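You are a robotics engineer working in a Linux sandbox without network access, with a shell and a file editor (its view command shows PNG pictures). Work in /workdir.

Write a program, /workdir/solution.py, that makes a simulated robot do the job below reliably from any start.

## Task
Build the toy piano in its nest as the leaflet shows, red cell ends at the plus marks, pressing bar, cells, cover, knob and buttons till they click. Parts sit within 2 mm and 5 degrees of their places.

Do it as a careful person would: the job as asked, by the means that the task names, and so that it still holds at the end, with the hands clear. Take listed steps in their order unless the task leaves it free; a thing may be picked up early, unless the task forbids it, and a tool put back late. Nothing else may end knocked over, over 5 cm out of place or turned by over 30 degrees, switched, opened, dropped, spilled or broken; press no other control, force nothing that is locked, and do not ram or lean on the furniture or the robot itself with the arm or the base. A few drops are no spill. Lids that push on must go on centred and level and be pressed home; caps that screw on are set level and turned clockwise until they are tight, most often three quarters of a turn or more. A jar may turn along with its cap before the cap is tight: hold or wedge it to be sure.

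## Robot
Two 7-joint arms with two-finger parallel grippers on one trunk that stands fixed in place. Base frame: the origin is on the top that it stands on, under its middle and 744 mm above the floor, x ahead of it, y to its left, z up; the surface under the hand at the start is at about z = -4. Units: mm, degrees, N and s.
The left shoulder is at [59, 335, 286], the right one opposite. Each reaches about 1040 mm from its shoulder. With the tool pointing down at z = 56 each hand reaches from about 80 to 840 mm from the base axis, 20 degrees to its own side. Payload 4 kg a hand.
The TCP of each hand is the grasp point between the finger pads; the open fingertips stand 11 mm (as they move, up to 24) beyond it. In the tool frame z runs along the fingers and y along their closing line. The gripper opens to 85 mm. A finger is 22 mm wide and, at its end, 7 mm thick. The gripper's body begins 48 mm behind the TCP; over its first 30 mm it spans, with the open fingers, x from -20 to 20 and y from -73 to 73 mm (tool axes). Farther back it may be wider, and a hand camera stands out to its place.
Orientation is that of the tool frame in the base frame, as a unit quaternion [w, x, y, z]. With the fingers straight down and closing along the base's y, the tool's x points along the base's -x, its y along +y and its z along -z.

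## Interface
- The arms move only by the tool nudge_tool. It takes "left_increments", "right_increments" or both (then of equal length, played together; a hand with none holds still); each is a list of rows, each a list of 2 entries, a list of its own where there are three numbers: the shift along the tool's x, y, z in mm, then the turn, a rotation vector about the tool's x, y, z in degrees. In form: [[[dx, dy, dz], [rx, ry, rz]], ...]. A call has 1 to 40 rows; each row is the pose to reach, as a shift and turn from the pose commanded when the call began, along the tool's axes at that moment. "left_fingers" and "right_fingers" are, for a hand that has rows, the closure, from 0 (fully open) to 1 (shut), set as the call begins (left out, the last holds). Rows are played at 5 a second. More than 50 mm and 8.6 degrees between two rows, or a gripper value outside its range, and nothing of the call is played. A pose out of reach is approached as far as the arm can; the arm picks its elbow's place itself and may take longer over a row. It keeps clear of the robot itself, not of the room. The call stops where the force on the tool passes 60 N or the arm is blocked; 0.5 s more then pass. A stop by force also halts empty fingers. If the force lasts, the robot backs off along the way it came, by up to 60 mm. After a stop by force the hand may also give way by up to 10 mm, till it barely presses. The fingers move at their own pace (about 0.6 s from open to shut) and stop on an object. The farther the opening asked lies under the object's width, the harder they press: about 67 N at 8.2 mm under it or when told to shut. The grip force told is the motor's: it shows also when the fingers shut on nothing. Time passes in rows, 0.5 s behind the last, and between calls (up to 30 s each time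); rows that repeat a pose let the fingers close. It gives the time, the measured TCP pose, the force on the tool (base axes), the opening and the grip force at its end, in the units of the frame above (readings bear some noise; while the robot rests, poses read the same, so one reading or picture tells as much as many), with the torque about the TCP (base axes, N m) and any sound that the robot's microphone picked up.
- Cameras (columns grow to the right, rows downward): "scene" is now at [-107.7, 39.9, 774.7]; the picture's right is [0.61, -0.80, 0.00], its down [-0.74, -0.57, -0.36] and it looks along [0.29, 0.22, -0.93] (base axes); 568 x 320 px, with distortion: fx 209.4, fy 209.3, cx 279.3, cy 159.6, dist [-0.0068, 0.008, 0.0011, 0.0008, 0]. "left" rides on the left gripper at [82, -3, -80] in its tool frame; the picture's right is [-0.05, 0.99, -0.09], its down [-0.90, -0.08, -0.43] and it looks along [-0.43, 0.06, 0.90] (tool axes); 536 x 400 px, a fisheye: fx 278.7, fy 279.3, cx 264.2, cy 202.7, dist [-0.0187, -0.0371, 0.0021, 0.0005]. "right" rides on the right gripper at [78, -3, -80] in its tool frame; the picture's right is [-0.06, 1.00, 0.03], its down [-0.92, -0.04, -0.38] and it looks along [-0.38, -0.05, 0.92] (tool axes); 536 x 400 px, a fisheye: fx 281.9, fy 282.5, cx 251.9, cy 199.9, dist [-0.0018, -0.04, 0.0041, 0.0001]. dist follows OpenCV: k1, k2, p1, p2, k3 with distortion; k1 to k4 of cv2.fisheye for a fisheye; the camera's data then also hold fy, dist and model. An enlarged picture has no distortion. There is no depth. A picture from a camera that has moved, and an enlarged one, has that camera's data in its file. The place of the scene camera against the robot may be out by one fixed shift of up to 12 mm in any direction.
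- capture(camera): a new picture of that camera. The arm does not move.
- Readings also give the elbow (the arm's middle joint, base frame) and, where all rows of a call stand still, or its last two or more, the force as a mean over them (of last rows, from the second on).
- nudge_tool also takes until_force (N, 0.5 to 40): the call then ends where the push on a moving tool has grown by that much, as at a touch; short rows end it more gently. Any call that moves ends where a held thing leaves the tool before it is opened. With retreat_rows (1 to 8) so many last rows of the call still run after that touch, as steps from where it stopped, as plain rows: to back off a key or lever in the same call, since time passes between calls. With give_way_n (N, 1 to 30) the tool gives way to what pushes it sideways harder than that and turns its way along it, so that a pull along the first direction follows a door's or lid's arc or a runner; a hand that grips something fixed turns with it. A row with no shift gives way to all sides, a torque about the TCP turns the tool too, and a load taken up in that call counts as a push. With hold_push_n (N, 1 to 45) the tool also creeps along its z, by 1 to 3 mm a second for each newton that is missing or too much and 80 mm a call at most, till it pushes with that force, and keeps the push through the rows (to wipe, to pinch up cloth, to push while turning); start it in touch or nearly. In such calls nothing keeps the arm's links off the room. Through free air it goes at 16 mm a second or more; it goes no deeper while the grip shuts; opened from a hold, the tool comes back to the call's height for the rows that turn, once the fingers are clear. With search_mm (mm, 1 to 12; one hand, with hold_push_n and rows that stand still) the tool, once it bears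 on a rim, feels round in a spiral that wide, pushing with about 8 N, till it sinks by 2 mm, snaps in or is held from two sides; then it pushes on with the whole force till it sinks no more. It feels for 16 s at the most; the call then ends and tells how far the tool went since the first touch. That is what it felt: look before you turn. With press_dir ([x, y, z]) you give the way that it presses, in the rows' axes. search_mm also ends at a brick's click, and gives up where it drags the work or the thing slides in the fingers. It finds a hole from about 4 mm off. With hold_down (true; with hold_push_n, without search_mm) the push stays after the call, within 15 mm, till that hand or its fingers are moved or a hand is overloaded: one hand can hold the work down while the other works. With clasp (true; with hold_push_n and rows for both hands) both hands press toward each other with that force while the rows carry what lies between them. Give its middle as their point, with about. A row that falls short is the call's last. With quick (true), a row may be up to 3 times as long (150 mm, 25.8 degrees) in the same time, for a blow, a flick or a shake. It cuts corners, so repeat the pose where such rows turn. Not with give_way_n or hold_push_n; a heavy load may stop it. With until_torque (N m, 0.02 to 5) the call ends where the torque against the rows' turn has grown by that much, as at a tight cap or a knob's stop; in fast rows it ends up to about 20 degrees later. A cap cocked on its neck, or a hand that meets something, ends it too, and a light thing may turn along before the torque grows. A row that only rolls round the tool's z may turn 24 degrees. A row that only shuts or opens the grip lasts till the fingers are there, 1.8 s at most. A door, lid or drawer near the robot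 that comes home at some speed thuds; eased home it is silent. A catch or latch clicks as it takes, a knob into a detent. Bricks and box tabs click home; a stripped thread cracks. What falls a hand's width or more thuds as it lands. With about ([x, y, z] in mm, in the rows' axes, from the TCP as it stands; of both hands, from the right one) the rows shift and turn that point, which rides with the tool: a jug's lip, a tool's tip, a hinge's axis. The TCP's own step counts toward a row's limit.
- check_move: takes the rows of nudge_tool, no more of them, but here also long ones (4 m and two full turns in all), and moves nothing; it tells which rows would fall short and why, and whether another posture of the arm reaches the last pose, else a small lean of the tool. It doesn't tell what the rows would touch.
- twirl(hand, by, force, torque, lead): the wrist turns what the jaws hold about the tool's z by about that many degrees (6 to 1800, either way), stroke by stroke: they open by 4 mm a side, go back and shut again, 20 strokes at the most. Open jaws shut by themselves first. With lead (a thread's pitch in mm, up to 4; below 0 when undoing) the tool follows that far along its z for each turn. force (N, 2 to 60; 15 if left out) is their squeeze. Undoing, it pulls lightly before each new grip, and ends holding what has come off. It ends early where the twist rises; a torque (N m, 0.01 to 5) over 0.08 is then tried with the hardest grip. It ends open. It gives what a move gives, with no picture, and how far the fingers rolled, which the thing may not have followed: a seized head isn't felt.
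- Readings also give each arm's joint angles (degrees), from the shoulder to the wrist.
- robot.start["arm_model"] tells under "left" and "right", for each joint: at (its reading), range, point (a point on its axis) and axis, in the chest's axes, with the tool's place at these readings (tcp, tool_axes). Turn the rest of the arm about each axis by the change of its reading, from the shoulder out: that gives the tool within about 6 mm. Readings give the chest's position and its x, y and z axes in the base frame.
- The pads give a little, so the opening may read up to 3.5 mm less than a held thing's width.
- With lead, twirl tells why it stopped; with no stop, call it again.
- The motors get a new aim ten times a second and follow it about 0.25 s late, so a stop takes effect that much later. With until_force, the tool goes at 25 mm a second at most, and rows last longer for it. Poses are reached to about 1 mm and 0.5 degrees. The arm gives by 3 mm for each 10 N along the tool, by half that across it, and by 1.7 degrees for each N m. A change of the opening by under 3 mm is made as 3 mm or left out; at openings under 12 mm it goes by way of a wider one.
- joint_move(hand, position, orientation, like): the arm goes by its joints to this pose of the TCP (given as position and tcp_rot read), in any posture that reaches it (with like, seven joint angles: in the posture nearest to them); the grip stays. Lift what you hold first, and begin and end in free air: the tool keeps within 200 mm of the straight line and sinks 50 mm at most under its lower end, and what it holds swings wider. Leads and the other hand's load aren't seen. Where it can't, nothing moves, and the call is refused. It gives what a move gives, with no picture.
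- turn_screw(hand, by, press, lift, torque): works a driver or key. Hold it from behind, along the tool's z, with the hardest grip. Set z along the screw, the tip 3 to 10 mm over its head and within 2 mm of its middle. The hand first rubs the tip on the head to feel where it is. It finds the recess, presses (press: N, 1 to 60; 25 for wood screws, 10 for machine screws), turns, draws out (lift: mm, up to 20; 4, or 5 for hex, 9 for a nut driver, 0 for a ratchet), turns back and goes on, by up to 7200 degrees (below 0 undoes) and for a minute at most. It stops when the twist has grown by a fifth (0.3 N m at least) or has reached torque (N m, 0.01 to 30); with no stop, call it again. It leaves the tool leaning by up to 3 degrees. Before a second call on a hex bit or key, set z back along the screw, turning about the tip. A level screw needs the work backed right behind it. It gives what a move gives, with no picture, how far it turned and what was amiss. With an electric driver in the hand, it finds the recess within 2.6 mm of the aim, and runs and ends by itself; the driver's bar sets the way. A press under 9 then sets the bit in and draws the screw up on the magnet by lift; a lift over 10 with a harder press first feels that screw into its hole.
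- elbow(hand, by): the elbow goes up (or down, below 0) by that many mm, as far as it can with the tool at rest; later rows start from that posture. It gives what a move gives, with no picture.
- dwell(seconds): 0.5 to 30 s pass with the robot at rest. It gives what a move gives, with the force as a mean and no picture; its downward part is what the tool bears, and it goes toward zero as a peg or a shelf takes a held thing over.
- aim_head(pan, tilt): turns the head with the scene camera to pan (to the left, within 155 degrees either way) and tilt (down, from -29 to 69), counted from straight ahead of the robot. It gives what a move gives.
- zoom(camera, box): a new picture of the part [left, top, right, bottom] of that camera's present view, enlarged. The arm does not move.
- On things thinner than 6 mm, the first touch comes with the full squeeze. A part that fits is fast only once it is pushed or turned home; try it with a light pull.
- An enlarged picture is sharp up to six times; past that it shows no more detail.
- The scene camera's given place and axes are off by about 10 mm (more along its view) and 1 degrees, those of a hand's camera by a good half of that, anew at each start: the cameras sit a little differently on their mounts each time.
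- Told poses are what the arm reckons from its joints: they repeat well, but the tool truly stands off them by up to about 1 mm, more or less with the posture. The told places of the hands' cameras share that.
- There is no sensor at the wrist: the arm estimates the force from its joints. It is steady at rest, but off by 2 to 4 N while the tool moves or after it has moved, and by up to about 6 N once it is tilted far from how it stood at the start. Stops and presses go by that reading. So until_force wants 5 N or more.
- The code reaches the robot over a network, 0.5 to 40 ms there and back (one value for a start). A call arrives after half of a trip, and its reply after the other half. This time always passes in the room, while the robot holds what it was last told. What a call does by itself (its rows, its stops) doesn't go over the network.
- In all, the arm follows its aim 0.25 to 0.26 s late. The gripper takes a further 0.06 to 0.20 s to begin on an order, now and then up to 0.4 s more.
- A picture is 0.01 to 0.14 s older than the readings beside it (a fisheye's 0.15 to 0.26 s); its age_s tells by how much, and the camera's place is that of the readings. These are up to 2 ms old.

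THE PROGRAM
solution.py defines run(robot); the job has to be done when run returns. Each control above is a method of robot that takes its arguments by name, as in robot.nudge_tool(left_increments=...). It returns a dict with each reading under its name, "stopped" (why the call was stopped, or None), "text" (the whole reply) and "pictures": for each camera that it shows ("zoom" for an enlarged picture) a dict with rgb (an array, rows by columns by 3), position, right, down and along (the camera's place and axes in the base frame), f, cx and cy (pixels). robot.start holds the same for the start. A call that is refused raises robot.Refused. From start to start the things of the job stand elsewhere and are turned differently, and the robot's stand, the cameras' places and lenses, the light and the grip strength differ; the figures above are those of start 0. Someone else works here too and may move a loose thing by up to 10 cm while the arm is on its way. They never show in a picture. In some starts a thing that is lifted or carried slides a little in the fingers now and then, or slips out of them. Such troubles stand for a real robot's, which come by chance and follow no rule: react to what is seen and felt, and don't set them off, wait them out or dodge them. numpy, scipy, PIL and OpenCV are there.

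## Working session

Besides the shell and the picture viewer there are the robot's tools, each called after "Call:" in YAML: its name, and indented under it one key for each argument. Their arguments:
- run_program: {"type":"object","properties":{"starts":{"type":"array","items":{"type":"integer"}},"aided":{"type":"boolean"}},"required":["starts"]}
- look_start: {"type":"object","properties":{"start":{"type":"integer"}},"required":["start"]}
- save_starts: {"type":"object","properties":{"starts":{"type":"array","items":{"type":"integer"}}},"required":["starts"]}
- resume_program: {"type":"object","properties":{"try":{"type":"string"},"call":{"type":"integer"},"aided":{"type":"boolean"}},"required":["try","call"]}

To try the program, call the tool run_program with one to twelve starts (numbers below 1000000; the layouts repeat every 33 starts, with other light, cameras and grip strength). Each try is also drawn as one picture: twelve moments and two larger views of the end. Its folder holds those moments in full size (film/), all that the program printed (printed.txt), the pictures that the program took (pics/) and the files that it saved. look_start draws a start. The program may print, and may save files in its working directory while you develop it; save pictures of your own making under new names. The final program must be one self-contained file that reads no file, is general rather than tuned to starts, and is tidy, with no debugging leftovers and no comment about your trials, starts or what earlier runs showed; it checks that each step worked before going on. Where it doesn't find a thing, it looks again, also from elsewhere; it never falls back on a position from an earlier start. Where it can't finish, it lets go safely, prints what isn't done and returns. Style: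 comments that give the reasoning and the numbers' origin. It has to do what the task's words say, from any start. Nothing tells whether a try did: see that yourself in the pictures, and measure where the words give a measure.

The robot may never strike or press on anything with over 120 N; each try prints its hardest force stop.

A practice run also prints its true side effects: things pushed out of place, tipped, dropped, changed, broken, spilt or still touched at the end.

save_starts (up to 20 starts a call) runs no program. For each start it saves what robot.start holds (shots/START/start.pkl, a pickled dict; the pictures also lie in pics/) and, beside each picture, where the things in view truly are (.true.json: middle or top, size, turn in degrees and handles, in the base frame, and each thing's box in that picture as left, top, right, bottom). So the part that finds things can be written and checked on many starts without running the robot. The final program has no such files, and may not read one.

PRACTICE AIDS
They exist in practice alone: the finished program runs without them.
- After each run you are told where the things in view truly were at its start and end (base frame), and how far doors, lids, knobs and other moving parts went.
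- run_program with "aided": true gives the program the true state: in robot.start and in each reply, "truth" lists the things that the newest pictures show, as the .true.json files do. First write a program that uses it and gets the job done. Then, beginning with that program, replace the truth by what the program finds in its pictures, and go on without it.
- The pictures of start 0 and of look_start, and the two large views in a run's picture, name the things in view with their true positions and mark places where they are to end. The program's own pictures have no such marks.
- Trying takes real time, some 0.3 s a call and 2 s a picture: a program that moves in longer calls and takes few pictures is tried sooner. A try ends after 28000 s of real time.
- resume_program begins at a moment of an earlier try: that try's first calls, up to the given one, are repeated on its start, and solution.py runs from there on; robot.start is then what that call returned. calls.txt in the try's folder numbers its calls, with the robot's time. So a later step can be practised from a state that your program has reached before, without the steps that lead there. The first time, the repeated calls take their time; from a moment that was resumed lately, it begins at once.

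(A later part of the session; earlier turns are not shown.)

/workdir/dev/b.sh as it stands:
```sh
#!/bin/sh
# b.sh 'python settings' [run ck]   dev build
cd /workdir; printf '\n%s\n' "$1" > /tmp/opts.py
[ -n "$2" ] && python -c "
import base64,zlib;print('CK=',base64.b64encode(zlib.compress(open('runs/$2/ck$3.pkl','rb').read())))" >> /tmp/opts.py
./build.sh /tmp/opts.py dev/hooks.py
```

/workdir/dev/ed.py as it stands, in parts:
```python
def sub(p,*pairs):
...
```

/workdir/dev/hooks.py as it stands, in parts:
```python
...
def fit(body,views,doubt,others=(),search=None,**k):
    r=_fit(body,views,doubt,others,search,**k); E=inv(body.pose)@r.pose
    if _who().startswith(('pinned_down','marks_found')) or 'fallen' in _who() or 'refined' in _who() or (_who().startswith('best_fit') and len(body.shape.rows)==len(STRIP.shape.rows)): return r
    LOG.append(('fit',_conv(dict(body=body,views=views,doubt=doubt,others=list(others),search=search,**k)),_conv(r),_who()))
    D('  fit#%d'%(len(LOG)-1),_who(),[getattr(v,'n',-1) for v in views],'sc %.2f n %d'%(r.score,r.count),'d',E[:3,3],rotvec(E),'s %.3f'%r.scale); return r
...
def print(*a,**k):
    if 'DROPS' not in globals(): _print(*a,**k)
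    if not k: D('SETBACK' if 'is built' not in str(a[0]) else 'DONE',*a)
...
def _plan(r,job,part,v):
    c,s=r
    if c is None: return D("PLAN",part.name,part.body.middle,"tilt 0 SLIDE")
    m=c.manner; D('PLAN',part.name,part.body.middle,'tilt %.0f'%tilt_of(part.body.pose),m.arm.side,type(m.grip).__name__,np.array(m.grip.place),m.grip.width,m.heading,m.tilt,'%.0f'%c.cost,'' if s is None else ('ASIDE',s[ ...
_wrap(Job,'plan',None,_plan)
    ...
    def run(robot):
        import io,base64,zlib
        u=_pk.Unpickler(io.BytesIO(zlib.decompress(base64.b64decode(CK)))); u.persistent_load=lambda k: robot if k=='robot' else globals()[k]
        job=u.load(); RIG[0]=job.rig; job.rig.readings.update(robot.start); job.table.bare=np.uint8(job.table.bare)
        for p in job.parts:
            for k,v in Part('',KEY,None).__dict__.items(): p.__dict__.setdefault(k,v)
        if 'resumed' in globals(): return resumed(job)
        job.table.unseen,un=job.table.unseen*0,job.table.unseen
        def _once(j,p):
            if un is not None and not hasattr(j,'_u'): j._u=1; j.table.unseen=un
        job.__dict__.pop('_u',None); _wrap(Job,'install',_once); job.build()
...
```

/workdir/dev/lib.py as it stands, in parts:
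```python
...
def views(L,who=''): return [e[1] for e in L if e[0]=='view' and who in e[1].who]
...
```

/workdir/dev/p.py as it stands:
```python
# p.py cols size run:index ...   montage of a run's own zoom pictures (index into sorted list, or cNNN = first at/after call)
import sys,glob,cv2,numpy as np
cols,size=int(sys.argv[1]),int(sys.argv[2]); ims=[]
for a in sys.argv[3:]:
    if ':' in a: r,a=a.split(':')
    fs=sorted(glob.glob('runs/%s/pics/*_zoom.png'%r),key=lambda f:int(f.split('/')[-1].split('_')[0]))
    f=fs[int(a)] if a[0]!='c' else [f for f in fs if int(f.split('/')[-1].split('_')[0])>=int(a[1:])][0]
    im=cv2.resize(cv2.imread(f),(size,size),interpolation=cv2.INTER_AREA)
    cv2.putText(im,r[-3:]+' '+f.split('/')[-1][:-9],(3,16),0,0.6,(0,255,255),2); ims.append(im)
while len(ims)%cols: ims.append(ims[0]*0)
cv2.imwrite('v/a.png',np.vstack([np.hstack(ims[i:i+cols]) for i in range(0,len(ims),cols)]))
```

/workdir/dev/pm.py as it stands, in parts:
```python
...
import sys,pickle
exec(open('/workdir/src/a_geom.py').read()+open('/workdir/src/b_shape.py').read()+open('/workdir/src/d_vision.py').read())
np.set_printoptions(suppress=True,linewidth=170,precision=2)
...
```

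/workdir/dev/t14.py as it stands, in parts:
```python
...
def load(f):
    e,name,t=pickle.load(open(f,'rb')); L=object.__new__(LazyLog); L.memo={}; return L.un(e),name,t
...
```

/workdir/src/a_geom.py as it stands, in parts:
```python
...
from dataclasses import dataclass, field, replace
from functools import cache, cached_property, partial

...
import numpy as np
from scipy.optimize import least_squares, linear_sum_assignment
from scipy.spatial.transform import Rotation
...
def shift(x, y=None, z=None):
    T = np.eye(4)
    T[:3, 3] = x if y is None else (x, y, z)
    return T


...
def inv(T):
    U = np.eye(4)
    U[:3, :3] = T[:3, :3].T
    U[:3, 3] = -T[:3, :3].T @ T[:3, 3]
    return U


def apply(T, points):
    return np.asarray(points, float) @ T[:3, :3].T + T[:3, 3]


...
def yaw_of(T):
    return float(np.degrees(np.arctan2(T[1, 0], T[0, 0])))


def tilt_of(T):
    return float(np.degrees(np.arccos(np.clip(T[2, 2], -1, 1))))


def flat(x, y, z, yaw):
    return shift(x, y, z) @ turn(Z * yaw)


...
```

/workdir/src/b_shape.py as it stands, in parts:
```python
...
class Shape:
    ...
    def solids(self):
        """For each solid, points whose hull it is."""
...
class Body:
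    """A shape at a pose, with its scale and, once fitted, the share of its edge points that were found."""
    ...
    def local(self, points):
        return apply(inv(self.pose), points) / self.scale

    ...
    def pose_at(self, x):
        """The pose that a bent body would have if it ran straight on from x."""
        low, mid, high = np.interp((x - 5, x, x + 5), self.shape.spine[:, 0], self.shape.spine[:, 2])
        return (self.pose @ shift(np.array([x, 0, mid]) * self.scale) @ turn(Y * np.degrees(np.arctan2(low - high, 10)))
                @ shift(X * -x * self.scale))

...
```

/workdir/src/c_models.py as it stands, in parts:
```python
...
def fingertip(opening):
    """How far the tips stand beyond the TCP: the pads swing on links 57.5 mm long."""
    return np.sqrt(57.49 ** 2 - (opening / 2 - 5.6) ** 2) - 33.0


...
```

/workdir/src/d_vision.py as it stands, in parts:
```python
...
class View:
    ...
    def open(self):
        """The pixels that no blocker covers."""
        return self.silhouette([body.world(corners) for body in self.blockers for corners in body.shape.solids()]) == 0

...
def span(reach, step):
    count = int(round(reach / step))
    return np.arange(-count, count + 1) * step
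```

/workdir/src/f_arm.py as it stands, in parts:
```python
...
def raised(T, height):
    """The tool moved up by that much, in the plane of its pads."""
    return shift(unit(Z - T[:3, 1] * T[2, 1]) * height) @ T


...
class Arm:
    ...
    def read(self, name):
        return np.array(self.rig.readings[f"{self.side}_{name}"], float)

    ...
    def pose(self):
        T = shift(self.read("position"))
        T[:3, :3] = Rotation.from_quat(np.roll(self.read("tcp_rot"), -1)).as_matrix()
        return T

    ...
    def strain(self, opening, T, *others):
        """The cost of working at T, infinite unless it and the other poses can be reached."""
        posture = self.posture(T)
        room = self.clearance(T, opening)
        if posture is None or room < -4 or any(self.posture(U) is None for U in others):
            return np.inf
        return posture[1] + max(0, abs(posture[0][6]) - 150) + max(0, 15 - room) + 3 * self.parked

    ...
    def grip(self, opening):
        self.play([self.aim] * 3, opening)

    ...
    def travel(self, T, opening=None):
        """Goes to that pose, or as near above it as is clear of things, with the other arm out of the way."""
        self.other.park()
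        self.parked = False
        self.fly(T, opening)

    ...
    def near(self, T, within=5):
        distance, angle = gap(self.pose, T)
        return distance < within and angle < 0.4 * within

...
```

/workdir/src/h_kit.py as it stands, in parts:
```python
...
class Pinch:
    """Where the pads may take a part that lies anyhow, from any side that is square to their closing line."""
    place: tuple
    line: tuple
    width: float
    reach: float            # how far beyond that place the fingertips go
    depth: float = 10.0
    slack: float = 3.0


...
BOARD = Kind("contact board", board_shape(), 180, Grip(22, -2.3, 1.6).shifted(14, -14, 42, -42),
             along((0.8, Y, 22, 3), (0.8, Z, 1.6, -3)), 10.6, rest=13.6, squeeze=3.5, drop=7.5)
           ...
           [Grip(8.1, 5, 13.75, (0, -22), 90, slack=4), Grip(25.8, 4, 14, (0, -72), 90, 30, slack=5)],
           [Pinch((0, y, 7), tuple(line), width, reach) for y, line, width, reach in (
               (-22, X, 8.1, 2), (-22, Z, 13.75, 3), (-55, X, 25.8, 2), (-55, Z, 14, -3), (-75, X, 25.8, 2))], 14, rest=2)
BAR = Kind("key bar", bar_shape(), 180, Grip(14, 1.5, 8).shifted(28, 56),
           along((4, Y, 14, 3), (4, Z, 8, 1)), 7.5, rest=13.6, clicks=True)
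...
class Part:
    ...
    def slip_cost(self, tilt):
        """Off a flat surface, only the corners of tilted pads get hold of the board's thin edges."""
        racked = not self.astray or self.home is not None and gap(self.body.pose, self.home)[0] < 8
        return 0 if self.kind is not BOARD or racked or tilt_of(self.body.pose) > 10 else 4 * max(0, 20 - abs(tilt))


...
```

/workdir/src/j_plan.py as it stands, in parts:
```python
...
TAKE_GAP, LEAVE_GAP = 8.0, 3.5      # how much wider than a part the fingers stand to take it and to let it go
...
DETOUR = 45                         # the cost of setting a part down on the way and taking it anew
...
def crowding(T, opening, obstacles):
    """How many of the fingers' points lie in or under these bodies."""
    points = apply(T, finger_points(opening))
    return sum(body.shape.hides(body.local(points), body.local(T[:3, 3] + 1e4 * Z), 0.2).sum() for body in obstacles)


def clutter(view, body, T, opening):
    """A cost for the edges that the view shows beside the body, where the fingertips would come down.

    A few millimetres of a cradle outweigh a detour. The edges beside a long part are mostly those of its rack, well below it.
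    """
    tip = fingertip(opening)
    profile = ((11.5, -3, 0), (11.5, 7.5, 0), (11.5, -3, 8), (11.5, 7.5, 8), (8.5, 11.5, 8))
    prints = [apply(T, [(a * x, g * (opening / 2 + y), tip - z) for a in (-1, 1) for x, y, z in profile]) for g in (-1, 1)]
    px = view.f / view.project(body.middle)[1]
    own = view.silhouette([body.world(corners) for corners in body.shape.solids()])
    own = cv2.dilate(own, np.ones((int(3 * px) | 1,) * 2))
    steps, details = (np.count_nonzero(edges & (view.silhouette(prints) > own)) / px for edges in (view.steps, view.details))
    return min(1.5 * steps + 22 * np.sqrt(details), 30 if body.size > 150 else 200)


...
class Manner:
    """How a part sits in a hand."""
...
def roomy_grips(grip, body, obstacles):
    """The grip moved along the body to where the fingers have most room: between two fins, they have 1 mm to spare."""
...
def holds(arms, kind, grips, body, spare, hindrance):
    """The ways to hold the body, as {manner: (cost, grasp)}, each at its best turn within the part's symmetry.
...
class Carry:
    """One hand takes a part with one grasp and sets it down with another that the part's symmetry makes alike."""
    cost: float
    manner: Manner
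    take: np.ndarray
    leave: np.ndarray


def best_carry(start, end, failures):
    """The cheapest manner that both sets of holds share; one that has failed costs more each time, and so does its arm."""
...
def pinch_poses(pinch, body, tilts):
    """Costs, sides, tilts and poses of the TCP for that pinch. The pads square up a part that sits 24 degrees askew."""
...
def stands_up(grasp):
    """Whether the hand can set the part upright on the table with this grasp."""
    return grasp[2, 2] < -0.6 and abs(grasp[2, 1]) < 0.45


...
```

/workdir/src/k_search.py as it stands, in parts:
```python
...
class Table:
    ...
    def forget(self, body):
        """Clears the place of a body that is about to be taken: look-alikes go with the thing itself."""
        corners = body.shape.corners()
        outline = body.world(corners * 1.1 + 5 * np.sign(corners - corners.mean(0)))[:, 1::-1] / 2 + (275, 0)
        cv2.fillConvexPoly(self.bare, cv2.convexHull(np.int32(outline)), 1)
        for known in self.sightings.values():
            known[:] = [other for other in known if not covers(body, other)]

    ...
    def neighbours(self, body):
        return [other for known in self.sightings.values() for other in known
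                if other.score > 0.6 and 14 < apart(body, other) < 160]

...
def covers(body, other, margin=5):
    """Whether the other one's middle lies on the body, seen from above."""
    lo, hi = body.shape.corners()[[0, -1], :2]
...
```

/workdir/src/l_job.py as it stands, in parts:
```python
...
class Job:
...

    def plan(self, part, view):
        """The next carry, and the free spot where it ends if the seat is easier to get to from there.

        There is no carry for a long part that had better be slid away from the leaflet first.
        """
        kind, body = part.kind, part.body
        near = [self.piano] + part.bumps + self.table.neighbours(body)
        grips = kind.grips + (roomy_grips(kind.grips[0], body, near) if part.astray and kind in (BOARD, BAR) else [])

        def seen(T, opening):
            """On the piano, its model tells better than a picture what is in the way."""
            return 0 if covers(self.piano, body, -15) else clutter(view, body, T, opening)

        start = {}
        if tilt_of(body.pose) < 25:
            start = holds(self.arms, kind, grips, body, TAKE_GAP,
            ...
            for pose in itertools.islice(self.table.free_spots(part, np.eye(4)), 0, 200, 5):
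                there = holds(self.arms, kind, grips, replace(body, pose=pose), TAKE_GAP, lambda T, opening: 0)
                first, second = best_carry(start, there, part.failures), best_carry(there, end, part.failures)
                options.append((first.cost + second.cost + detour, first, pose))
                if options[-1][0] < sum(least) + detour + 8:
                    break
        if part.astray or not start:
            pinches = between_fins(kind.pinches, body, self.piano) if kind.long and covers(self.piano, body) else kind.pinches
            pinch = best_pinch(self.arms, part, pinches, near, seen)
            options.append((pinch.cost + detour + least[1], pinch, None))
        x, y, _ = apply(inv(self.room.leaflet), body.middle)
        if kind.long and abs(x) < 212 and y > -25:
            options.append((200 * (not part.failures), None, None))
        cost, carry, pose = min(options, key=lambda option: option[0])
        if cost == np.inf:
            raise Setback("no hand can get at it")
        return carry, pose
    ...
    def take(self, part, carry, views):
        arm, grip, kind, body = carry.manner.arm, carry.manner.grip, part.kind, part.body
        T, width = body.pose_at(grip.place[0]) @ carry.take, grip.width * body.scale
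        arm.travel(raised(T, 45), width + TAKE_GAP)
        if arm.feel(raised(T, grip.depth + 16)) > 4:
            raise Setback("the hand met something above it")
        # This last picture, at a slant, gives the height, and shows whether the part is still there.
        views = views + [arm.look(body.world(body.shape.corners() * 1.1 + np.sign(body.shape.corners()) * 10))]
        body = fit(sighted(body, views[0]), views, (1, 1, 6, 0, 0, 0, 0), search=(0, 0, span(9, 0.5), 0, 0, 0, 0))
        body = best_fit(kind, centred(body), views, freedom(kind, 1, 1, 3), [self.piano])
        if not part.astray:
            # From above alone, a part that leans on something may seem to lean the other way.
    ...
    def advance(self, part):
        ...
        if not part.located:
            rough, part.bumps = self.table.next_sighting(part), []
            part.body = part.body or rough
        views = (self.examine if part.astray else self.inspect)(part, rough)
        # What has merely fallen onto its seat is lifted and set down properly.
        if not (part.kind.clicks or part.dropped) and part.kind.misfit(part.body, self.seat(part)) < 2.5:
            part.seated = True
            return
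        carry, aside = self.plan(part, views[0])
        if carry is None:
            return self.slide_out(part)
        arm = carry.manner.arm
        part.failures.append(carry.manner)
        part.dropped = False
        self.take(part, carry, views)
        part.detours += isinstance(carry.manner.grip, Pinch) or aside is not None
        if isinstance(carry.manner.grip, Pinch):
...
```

```bash
cd /workdir && python3 dev/p.py 3 500 052_start266:c142 c145 c147; python3 -c "
import json;d=json.load(open('runs/052_start266/pics/147_zoom.json'));print(d)"; sed -n '104,115p' runs/052_start266/calls.txt | tr '\n' ';'; cat dev/lib.py; cat dev/t16.py
```

```text
{'position': [426.2, -111.3, 285.2], 'right': [-0.6157, -0.7866, 0.0485], 'down': [-0.7597, 0.6088, 0.2287], 'along': [-0.2093, 0.104, -0.9723], 'f': 583.1, 'cx': 291.6, 'cy': 414.1, 'age_s': 0.23}
104 229.2 s zoom;105 231.3 s nudge_tool;106 233.0 s nudge_tool;107 234.1 s nudge_tool;108 235.4 s nudge_tool;109 239.0 s nudge_tool;110 240.1 s nudge_tool;111 241.4 s nudge_tool;112 246.1 s nudge_tool;113 248.3 s elbow;114 249.4 s nudge_tool;115 249.4 s zoom;import os,glob,pickle,sys,time,json
exec(''.join(open(f).read() for f in sorted(glob.glob('/workdir/src/*.py'))))
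np.set_printoptions(suppress=True,linewidth=170,precision=2)
def draw(v,bodies,sc=1.0,others=(),flip=True,text=''):
    im=cv2.resize(v.rgb[:,:,::-1],None,fx=sc,fy=sc,interpolation=cv2.INTER_CUBIC if sc>=1 else cv2.INTER_AREA)
    for b in bodies:
        e=visible_edges(b,v,others)
        if len(e.index)<1: continue
        find_edges(e,1); m,w=nearest_edges(e,np.zeros(len(e.uv)),.2)
        for u,k in zip(e.uv,w): cv2.circle(im,tuple(int(round(((x+.5)*sc-.5)*8)) for x in u),5,(0,255,0) if k>.15 else (0,0,255),-1,cv2.LINE_AA,3)
    if flip: im=im[::-1,::-1].copy()
    cv2.putText(im,text,(3,14),0,0.5,(0,255,255),1); return im
def mont(name,ims,cols):
    ims=list(ims); H=max(i.shape[0] for i in ims);W=max(i.shape[1] for i in ims)
    ims=[cv2.copyMakeBorder(i,0,H-i.shape[0],0,W-i.shape[1],0) for i in ims]
    while len(ims)%cols: ims.append(ims[0]*0)
    cv2.imwrite('/workdir/v/'+name+'.png',np.vstack([np.hstack(ims[i:i+cols]) for i in range(0,len(ims),cols)]))
def truth(s): return json.load(open(f'/workdir/shots/{s%33}/pics/000_scene.true.json'))['things']
SC=np.load('/workdir/dev/scales.npy')
def rundir(s): return sorted(glob.glob(f'/workdir/runs/*_start{s}'))[-1] if isinstance(s,int) else '/workdir/runs/'+s
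def loadlog(s):
    memo={}
    def un(o):
        if isinstance(o,dict):
            if '__c' not in o: return {k:un(v) for k,v in o.items()}
            if id(o) not in memo:
                d={k:un(v) for k,v in o.items() if k!='__c'}
                if o['__c']=='View':
                    x=View(dict(rgb=cv2.imdecode(np.frombuffer(d.pop('rgb'),np.uint8),1),f=d['f'],cx=d['centre'][0],cy=d['centre'][1]),d['pose'],d['blockers'])
                else: x=object.__new__(globals()[o['__c']])
                x.__dict__.update(d); memo[id(o)]=x
            return memo[id(o)]
        if isinstance(o,(list,tuple)): return [un(v) for v in o]
        return o
    raw=pickle.load(open(rundir(s)+'/log.pkl','rb')); return un(raw)
def views(L,who=''): return [e[1] for e in L if e[0]=='view' and who in e[1].who]
class LazyLog:
    def __init__(s,r): s.raw=pickle.load(open(rundir(r)+'/log.pkl','rb')); s.memo={}
    def un(s,o):
        if isinstance(o,dict):
            if '__c' not in o: return {k:s.un(v) for k,v in o.items()}
            if id(o) not in s.memo:
                d={k:s.un(v) for k,v in o.items() if k!='__c'}
                if o['__c']=='View': x=View(dict(rgb=cv2.imdecode(np.frombuffer(d.pop('rgb'),np.uint8),1),f=d['f'],cx=d['centre'][0],cy=d['centre'][1]),d['pose'],d['blockers'])
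                else: x=object.__new__(globals()[o['__c']])
                x.__dict__.update(d); s.memo[id(o)]=x
            return s.memo[id(o)]
        if isinstance(o,(list,tuple)): return [s.un(v) for v in o]
        return o
    def __getitem__(s,i): return s.un(s.raw[i])
    def ev(s,n): return [e for e in s.raw if e[0]=='view' and e[1]['n']==n][0]
    def view(s,n): return s.un(s.ev(n)[1])
    def truth(s,n,name=''): return [t for t in s.ev(n)[2] or [] if name in t['name']]
    def ns(s,who): return [e[1]['n'] for e in s.raw if e[0]=='view' and who in e[1]['who']]
    @property
    def base(s): return s.un([e for e in s.raw if e[0]=='base'][0][1])
def loadck(r,n):
    u=pickle.Unpickler(open(rundir(r)+'/ck%d.pkl'%n,'rb')); u.persistent_load=lambda k: None if k=='robot' else globals()[k]
    job=u.load(); job.table.bare=np.uint8(job.table.bare); return job
exec(open('/workdir/dev/lib.py').read())
import re
name=sys.argv[1]
for d in sys.argv[2:]:
    r=d.split('/')[-1]; lines=open(d+'/dev.txt').read().split('\n')
    k=[i for i,l in enumerate(lines) if 'PLAN '+name in l]
    if not k: continue
    k=k[0]; i0=int(re.findall(r'fit#(\d+)','\n'.join(lines[:k]))[-1]); last=None
    for l in lines[k:]:
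        if 'close_on' in l or 'SETBACK' in l: end=l; break
        if (m:=re.search(r'fit#(\d+) \S+ \[(\d+)\]',l)): last=int(m[1]),int(m[2])
    if not last: continue
    L=LazyLog(r); t=L.truth(last[1],name)
    if not t: continue
    t=t[0]; a,b=L[i0][2],L[last[0]][2]; B=L.base
    f=lambda b:'dz %.1f roll %.1f pitch %.1f sc %.2f'%(b.middle[2]-t['centre'][2],np.degrees(b.pose[2,1]),np.degrees(b.pose[2,0]),b.score)
    print(r[-3:],'tilt',t['tilt'],'h %.1f'%(t['foot_top_z'][0]-B.pose[2,3]+10.6),'|',f(a),'|',f(b),flush=True)
```

View /workdir/v/a.png

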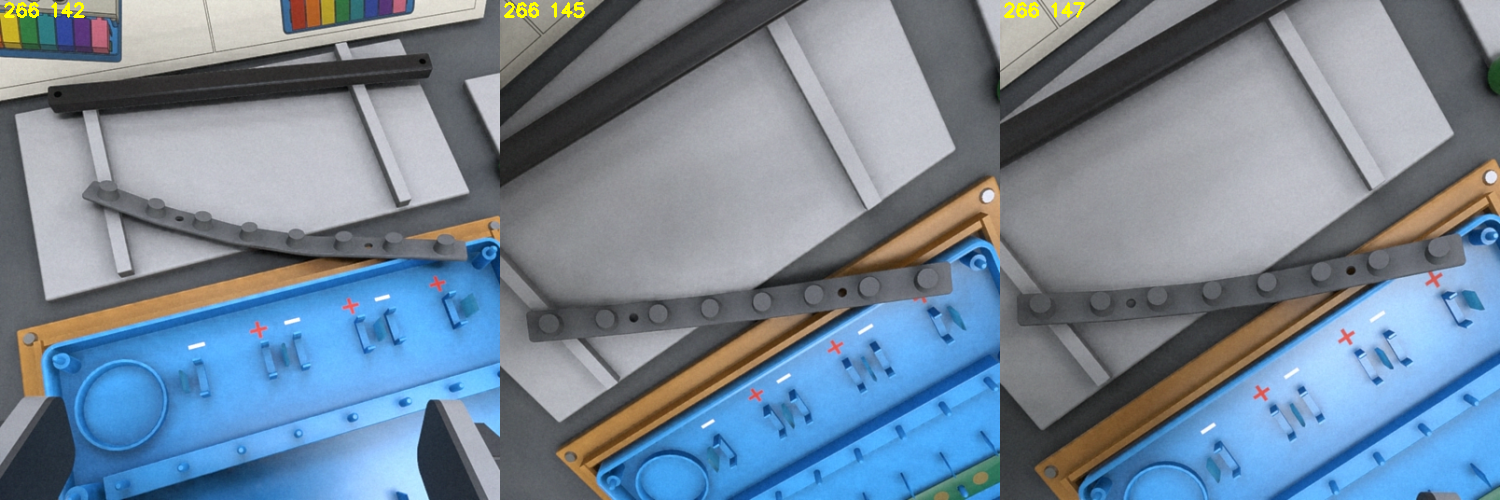

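```bash
cd /workdir && sed -n '/^class Arm/,/def posture/p' src/f_arm.py; grep -n "def raised" -A6 src/*.py; sed -n '/def close_on/,/def feel/p' src/f_arm.py; sed -n '/def park/,/^$/p' src/f_arm.py; for s in 266 272 274 269; do grep -E "TRY.*(strip|cell)" runs/053_start$s/dev.txt | tr '\n' ';'; echo; done
```

```text
class Arm:
    def __init__(self, rig, side):
        self.rig, self.side = rig, side
        self.sign = 1 if side == "left" else -1
        model = rig.readings["arm_model"][side]
        points = np.vstack([model["point"], model["tcp"]]) + rig.readings["chest position"]
        self.shoulder = np.append(points[0, :2], points[1, 2])
        self.upper, self.fore, self.hand = np.linalg.norm(points[3::2] - points[1:-1:2], axis=1)
        self.lens = rig.readings["pictures"][side]
        self.told_mount = inv(self.pose) @ camera_pose(self.lens)
        self.correction = np.eye(4)     # from the camera's told pose to its true one
        self.load = None                # the held part, in the tool frame
        self.droop = 0.0                # how far its ends hang down
        self.aim, self.aim_readings = self.pose, 1      # the pose commanded, and how many readings tell it
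        self.room = self.other = None
        self.parked = False

    def read(self, name):
        return np.array(self.rig.readings[f"{self.side}_{name}"], float)

    @property
    def pose(self):
        T = shift(self.read("position"))
        T[:3, :3] = Rotation.from_quat(np.roll(self.read("tcp_rot"), -1)).as_matrix()
        return T

    @property
    def opening(self):
        return float(np.clip(self.read("opening"), 0, WIDE))

    @property
    def holding(self):
        """Empty fingers bear no force, unless they have shut on each other."""
        return self.read("grip_force") > 1 and self.opening > 0.6

    @property
    def mount(self):
        return self.told_mount @ self.correction

    # Reach ---------------------------------------------------------------
    def wrist(self, T):
        return T[:3, 3] - self.hand * T[:3, 2] - self.shoulder

    def bend(self, T):
        squares = np.sum(self.wrist(T) ** 2) - self.upper ** 2 - self.fore ** 2
        return np.degrees(np.arccos(np.clip(squares / (2 * self.upper * self.fore), -1, 1)))

    def joints_for(self, T, swivel):
        """Shoulder and wrist are ball joints, so the elbow's swivel from straight up fixes all seven angles."""
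        line, bend = unit(self.wrist(T)), self.bend(T)
        out = turn(line * swivel)[:3, :3] @ unit(Z - line * line[2])
        upper = unit(line * (self.upper + self.fore * np.cos(np.radians(bend)))
                     + out * self.fore * np.sin(np.radians(bend)))
        hinge = np.cross(out, line)
        frame = np.column_stack([np.cross(hinge, upper), hinge, upper])
        first = zyz(frame)
        if abs(first[2]) > 90:
            first = first * (1, -1, 1) + (180, 0, 180)
        last = zyz((frame @ turn(Y * bend)[:3, :3]).T @ T[:3, :3]) + (0, 0, 180)
        return wrap(np.r_[first * (-self.sign, 1, self.sign), bend, last * (self.sign, 1, self.sign)])

    def posture(self, T):
src/f_arm.py:21:def raised(T, height):
src/f_arm.py-22-    """The tool moved up by that much, in the plane of its pads."""
src/f_arm.py-23-    return shift(unit(Z - T[:3, 1] * T[2, 1]) * height) @ T
src/f_arm.py-24-
src/f_arm.py-25-
src/f_arm.py-26-def zyz(R):
src/f_arm.py-27-    return np.degrees([np.arctan2(R[1, 2], R[0, 2]), np.arccos(np.clip(R[2, 2], -1, 1)),
    def close_on(self, width, squeeze):
        self.grip(max(0.0, width - squeeze) if width > 12 else 0.0)
        # The pads give, so the opening reads up to 3.5 mm low.
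        if not (self.read("grip_force") > 5 and max(width - 4.5, 0.6) < self.opening < width + 3):
            raise Setback(f"the fingers closed to {self.opening:.1f} mm with {self.read('grip_force'):.0f} N "
                          f"on a part {width:.1f} mm wide")

    def move(self, T, step=25, opening=None, **options):
        """A straight move. The repeated rows let the arm come to rest before a picture, which is 0.26 s old."""
        return self.play(straight(self.aim, T, step) + [T] * 2, opening, **options)

    def feel(self, T, step=5):
    def park(self):
        """Swings the arm out to its own side, above the height of the leaflets, so that the upper arm leans away too."""
        if not self.parked:
            spin = np.clip(self.chart(self.pose, self.read("joint angles")[6])[5], -140, 140)
            places = [self.charted([self.sign * 80, radius, 310, 0, 0, spin]) for radius in (460, 390, 320)]
            self.fly(max(places, key=lambda T: min(self.clearance(T), 40)))
            self.parked = True

 201.0 TRY ck94 dome strip ;1009.9 TRY ck526 cell 1 ;1051.3 TRY ck548 cell 2 ;1090.1 TRY ck563 cell 2 ;1127.9 TRY ck585 cell 3 ;1165.7 TRY ck600 cell 3 ;
 198.2 TRY ck89 dome strip ;1050.1 TRY ck544 cell 1 ;1079.6 TRY ck557 cell 1 ;1114.2 TRY ck580 cell 2 ;1148.8 TRY ck595 cell 2 ;1182.6 TRY ck616 cell 3 ;
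 202.7 TRY ck94 dome strip ; 731.0 TRY ck427 cell 1 ; 767.5 TRY ck448 cell 2 ; 827.9 TRY ck472 cell 2 ; 860.9 TRY ck493 cell 3 ;
 200.0 TRY ck94 dome strip ; 815.0 TRY ck461 cell 1 ; 845.9 TRY ck481 cell 2 ; 891.4 TRY ck508 cell 3 ;
```

```bash
cd /workdir && for s in 272 274; do python3 - <<EOF
L=[l.split() for l in open('runs/052_start$s/calls.txt')]
c={'nudge_tool':'n','zoom':'z','elbow':'e','joint_move':'j'}
s=''.join(c.get(l[3],'?') for l in L)
print($s); print(' '.join('%d:%s'%(i+1,s[i:i+20]) for i in range(460,600,20)))
EOF
done; cat runs/052_start272/printed.txt | head -4
```

```text
272
461:znnznnznnnnnnnnnznnz 481:nnnnnnnnznznznnnnnzn 501:nnnnnnnznnenznznnznn 521:nnnnenznnenznznnznnn 541:nnenznnenznznnennznn 561:nnnznnenznznnennnnnz 581:nnnnnnnnnennznnenznz
274
461:ennnnnnznnznnnnnnzzn 481:zznnnnnnenznnznnnnnn 501:nenznnenznznnennznnn 521:nznnenznznnennnnnnne 541:nnenznznznnennnnnnen 561:znznznnennnnnnenznzn 581:znnnnnnnnenznnenznzn
green key: it does not lie as it was seen
blue key: it has come to lie off its seat
cell 1: it slipped out of the fingers
cell 1: the fingers met something beside it
```

```bash
cd /workdir && cp -r src dev/src_v1 && python3 - <<'EOF'
exec(open('/workdir/dev/ed.py').read())
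sub('a_geom.py','from functools import cache, cached_property, partial','from functools import cache, cached_property, lru_cache, partial',
 'from scipy.optimize','from scipy.ndimage import binary_erosion\nfrom scipy.optimize')
sub('h_kit.py','''    reach: float            # how far beyond that place the fingertips go
''','''    reach: float            # how far beyond that place the fingertips go
    play: float = 6.0       # how far off the pads' middle that place may be
''','''           [Pinch((0, y, 7), tuple(line), width, reach) for y, line, width, reach in (
               (-22, X, 8.1, 2), (-22, Z, 13.75, 3), (-55''','''           [Pinch((0, y, 7), tuple(line), *rest) for y, line, *rest in (
               (-22, X, 8.1, 2, 4), (-22, Z, 13.75, 3), (-55''')
sub('j_plan.py','''def clutter(view''','''@lru_cache(32)
def finger_skin(opening):
    """Points 1.2 mm apart on both fingers: the pads with their rounded corners, the links, and the knuckles' undersides."""
    x, y, up = np.meshgrid(span(19.2, 1.2), np.arange(0, 17, 1.1), np.arange(0, 41, 1.2))
    pad = (np.hypot(np.maximum(np.abs(x) - 8, 0), np.maximum(3 - up, 0)) < 3.1) & (y < 6.7)
    link = (np.abs(x) < 8.5) & (up > 7) & (y < np.interp(up, (7.5, 12.5), (11.3, 13.3)))
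    solid = pad | link | (up > 40)
    skin = solid & ~binary_erosion(solid)
    return np.vstack([np.stack([x, g * (opening / 2 + y), fingertip(opening) - up], axis=-1)[skin] for g in (-1, 1)])


@lru_cache(1)
def reliefs(shape):
    """The shape's heights within 160 mm of its origin, in cells of 0.25 mm, with its outlines grown by 0, 0.5, 1 and 1.5 mm."""
    heights = np.full((1280, 1280), -99, np.float32)
    for corners in sorted(shape.solids(), key=lambda corners: corners[:, 2].max()):
        cv2.fillConvexPoly(heights, cv2.convexHull(np.int32(corners[:, :2] * 4 + 640.5)), corners[:, 2].max())
    return np.dstack([cv2.dilate(heights, cv2.getStructuringElement(cv2.MORPH_ELLIPSE, (size, size))) for size in (1, 5, 9, 13)])


def tightness(T, opening, piano):
    """A cost for the odds that the piano stops the fingers 1.5 to 3.5 mm short of T. They miss their aim by some 0.7 mm."""
    points = apply(inv(piano.pose) @ T, finger_skin(opening)) / piano.scale
    x, y = np.clip(points[:, :2] * 4 + 640.5, 0, 1279).astype(int).T
    short = (reliefs(piano.shape)[y, x] - points[:, 2:]).max(0)
    return np.interp(short, (1.5, 3.5), (0, 1)) @ (150, 60, 25, 10) + 4 * max(short[0], 0)


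def clutter(view''',
'''    leave: np.ndarray

''','''    leave: np.ndarray
    spare: float = TAKE_GAP

''',
'def best_pinch(.....def carry_askew','''def threaded(pinch, T, piano):
    """The cost, pose and spare opening that get the fingers in between the piano's parts best, for that pinch at about T."""
    options, width = [], pinch.width * piano.scale
    for slide in span(pinch.play, 1):
        U = T @ shift(X * slide)
        shut = tightness(U, width, piano)
        options += [(max(shut, tightness(U, width + spare, piano)) + 1.5 * abs(slide) + 3 * (TAKE_GAP - spare), U, spare)
                    for spare in (TAKE_GAP, TAKE_GAP / 2)]
    return min(options, key=lambda option: option[0])


def best_pinch(arms, part, pinches, hindrance, piano=None):
    """How to pick up a part that lies anyhow, in or at the piano if that is given.

    hindrance(T, *openings) gives the cost of what else is in the way.
    """
    best = Carry(np.inf, None, None, None)
    poses = [(pinch, *pose) for pinch in pinches for pose in pinch_poses(pinch, part.body, (0, 20, 45))]
    for pinch, cost, side, tilt, T in sorted(poses, key=lambda pose: pose[1]):
        if cost > best.cost:
            break
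        tight, T, spare = threaded(pinch, T, piano) if piano else (0, T, TAKE_GAP)
        width, grasp = pinch.width * part.body.scale, inv(part.body.pose_at(pinch.place[0])) @ T
        cost += tight + hindrance(T, width, width + spare) + DETOUR * (not stands_up(grasp)) + part.slip_cost(tilt)
        for arm in arms:
            manner = Manner(arm, pinch, side, tilt)
            failed = sum(other.grip == pinch for other in part.failures) + part.failures.count(manner)
            carry = Carry(cost + arm.strain(width + spare, T, raised(T, 70)) + 15 * failed, manner, grasp, grasp, spare)
            best = min(best, carry, key=lambda carry: carry.cost)
    return best


''')
sub('l_job.py','def plan(self, part, view):','def plan(self, part, views):',
'''        near = [self.piano] + part.bumps + self.table.neighbours(body)
.....            start = {manner:''','''        near, piano = part.bumps + self.table.neighbours(body), None
        if covers(self.piano, body, 20) and not kind.long:
            # In there, each millimetre counts. Found in the same pictures, part and piano share their errors.
            piano = fit(self.piano, views, (1, 1, 0.5, 0, 0, 0, 0), [body])
        else:
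            near.append(self.piano)
        grips = kind.grips + (roomy_grips(kind.grips[0], body, near) if part.astray and kind in (BOARD, BAR) else [])

        def hindrance(T, *openings):
            """The fingers may stop a little short. On the piano, its model tells what is in the way better than a picture or a bump."""
            crowd = np.sqrt(sum(crowding(raised(T, 1 + len(openings) / 2), opening, near) for opening in openings))
            if covers(self.piano, body, -15):
                return crowd * (3 if piano else 12)
            return crowd * 12 + clutter(views[0], body, T, max(openings))

        start = {}
        if tilt_of(body.pose) < 25:
            start = holds(self.arms, kind, grips, body, TAKE_GAP,
                          lambda T, opening: hindrance(T, opening) + (tightness(T, opening, piano) if piano else 0))
''',
'best_pinch(self.arms, part, pinches, near, seen)','best_pinch(self.arms, part, pinches, hindrance, piano)',
'arm.travel(raised(T, 45), width + TAKE_GAP)','arm.travel(raised(T, 45), width + carry.spare)',
'self.plan(part, views[0])','self.plan(part, views)')
s=open('dev/hooks.py').read()
s=s.replace("""        if 'resumed' in globals()""","""        if 'FALL' in globals():
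            for a in job.arms: a.aim,a.aim_readings,a.load=a.pose,1,None; a.parked=a.pose[2,3]>290 and abs(a.pose[1,3])>600
            p=[p for p in job.parts if p.name==FALL[0]][0]
            p.body=Body(p.kind.laid,flat(*FALL[1:3],job.room.table+20,FALL[3]),job.piano.scale); p.astray=p.located=p.dropped=True
            if p.kind.long:
                b=job.table.sightings[p.looks][0]; p.home=flat(*b.pose[:3,3],yaw_of(b.pose)); job.table.forget(b)
        if 'resumed' in globals()""")
s=s.replace("m.heading,m.tilt,'%.0f'%c.cost,","m.heading,m.tilt,'%.0f'%c.cost,'sp%d'%c.spare,'loc',job.piano.local(part.body.middle).round(),'yaw %.0f'%yaw_of(inv(job.piano.pose)@part.body.pose),'sl %.0f'%-apply(inv(c.take),np.append(m.grip.place,0)[:3]*part.body.scale)[0],'lean %.0f'%np.degrees(np.arcsin((part.body.pose@c.take)[2,1])),")
open('dev/hooks.py','w').write(s)
EOF
dev/b.sh 'UPTO=13; FALL=("cell 1",370,325,-88)' 053_start272 557
```

```text
2926 solution.py
```

Call:
resume_program:
  try: "052_start272"
  call: 819
  aided: true

```text
start 272: the program ran to its end; ended at 1954 s after 74 calls; force stops 0; side effects: none; picture: runs/054_start272/film.png
truly, at the start (base frame, mm): contact board middle [440.0, 346.0, 5.0], turned 81.0 degrees; dome strip middle [493.0, 350.0, 6.0], turned -88.0 degrees; red piano key middle [408.0, 712.0, 2.0], turned 3.0 degrees; orange piano key middle [144.0, 751.0, -2.0], turned -165.0 degrees; yellow piano key middle [567.0, 634.0, -2.0], turned 177.0 degrees; green piano key middle [422.0, 876.0, -2.0], turned -87.0 degrees; teal piano key middle [300.0, 679.0, 2.0], turned -86.0 degrees; blue piano key middle [312.0, 621.0, 2.0], turned -75.0 degrees; purple piano key middle [164.0, 560.0, -2.0], turned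 -16.0 degrees; pink piano key middle [429.0, 598.0, 2.0], turned -38.0 degrees; large speaker middle [497.0, -114.0, 1.0], turned 176.0 degrees; key bar middle [548.0, 346.0, 8.0], turned 91.0 degrees; dry cell middle [419.0, 180.0, -2.0], turned 131.0 degrees; dry cell middle [429.0, 26.0, 4.0], turned 45.0 degrees; dry cell middle [429.0, -115.0, 4.0], turned -43.0 degrees; piano cover middle [165.0, 31.0, 14.0], turned -83.0 degrees
truly, at the end (base frame, mm): contact board middle [252.0, 343.0, 4.0], turned 92.0 degrees; dome strip middle [252.0, 343.0, 10.0], turned -88.0 degrees; red piano key middle [276.0, 439.0, 21.0], turned -89.0 degrees; orange piano key middle [277.0, 412.0, 21.0], turned -89.0 degrees; yellow piano key middle [278.0, 384.0, 21.0], turned -88.0 degrees; green piano key middle [278.0, 357.0, 21.0], turned -88.0 degrees; teal piano key middle [279.0, 330.0, 21.0], turned -89.0 degrees; blue piano key middle [280.0, 302.0, 21.0], turned -88.0 degrees; purple piano key middle [281.0, 275.0, 21.0], turned -88.0 degrees; pink piano key middle [282.0, 247.0, 21.0], turned -88.0 degrees; large speaker middle [357.0, 440.0, 8.0], turned 42.0 degrees; key bar middle [322.0, 345.0, 31.0], turned -88.0 degrees; dry cell middle [419.0, 180.0, -2.0], turned 131.0 degrees; dry cell middle [361.0, 381.0, 12.0], turned -88.0 degrees; dry cell middle [429.0, -115.0, 4.0], turned -43.0 degrees; piano cover middle [164.0, 31.0, 14.0], turned -83.0 degrees
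All parts are fitted, but these do not look right: cover, purple knob, red button, yellow button, green button.
```

```bash
cd /workdir && ls && wc -l src/*.py && cat build.sh && cat dev/b.sh && ls dev | head -80
```

```text
__pycache__
build.sh
dev
dev.txt
pics
runs
shots
solution.py
src
start0
v
    93 src/a_geom.py
   191 src/b_shape.py
   224 src/c_models.py
   299 src/d_vision.py
    88 src/e_detect.py
   439 src/f_arm.py
   151 src/g_setup.py
   155 src/h_kit.py
   250 src/i_find.py
   249 src/j_plan.py
   158 src/k_search.py
   481 src/l_job.py
  2778 total
#!/bin/sh
# usage: build.sh [extra files]   (no extras = final program)
cd /workdir; cat src/*.py "$@" > solution.py; python -m py_compile solution.py && wc -l solution.py
#!/bin/sh
# b.sh 'python settings' [run ck]   dev build
cd /workdir; printf '\n%s\n' "$1" > /tmp/opts.py
[ -n "$2" ] && python -c "
import base64,zlib;print('CK=',base64.b64encode(zlib.compress(open('runs/$2/ck$3.pkl','rb').read())))" >> /tmp/opts.py
./build.sh /tmp/opts.py dev/hooks.py
b.sh
b0.pkl
b34.pkl
base1.pkl
base2.pkl
base3.pkl
base4.pkl
cc.pkl
cover.pkl
cover2.pkl
data
ed.py
f.py
final_v1.py
fs
g1.py
g2.py
g3.py
g4.py
g5.py
g6.py
h.sh
hooks.py
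lg.sh
lib.py
lib0.py
m.py
mk.py
mk.sh
mkfs.py
mock.py
mont.py
nests.pkl
p.py
parts.pkl
pm.py
q.sh
s.sh
scales.npy
show.py
slips.py
src_v1
t1.py
t10.py
t11.py
t12.py
t13.py
t14.py
t15.py
t16.py
t17.py
t18.py
t19.py
t2.py
t20.py
t21.py
t22.py
t23.py
t3.py
t4.py
t5.py
t6.py
t7.py
t8.py
t9.py
tr.py
tr2.py
tri.py
x1.py
x2.py
```

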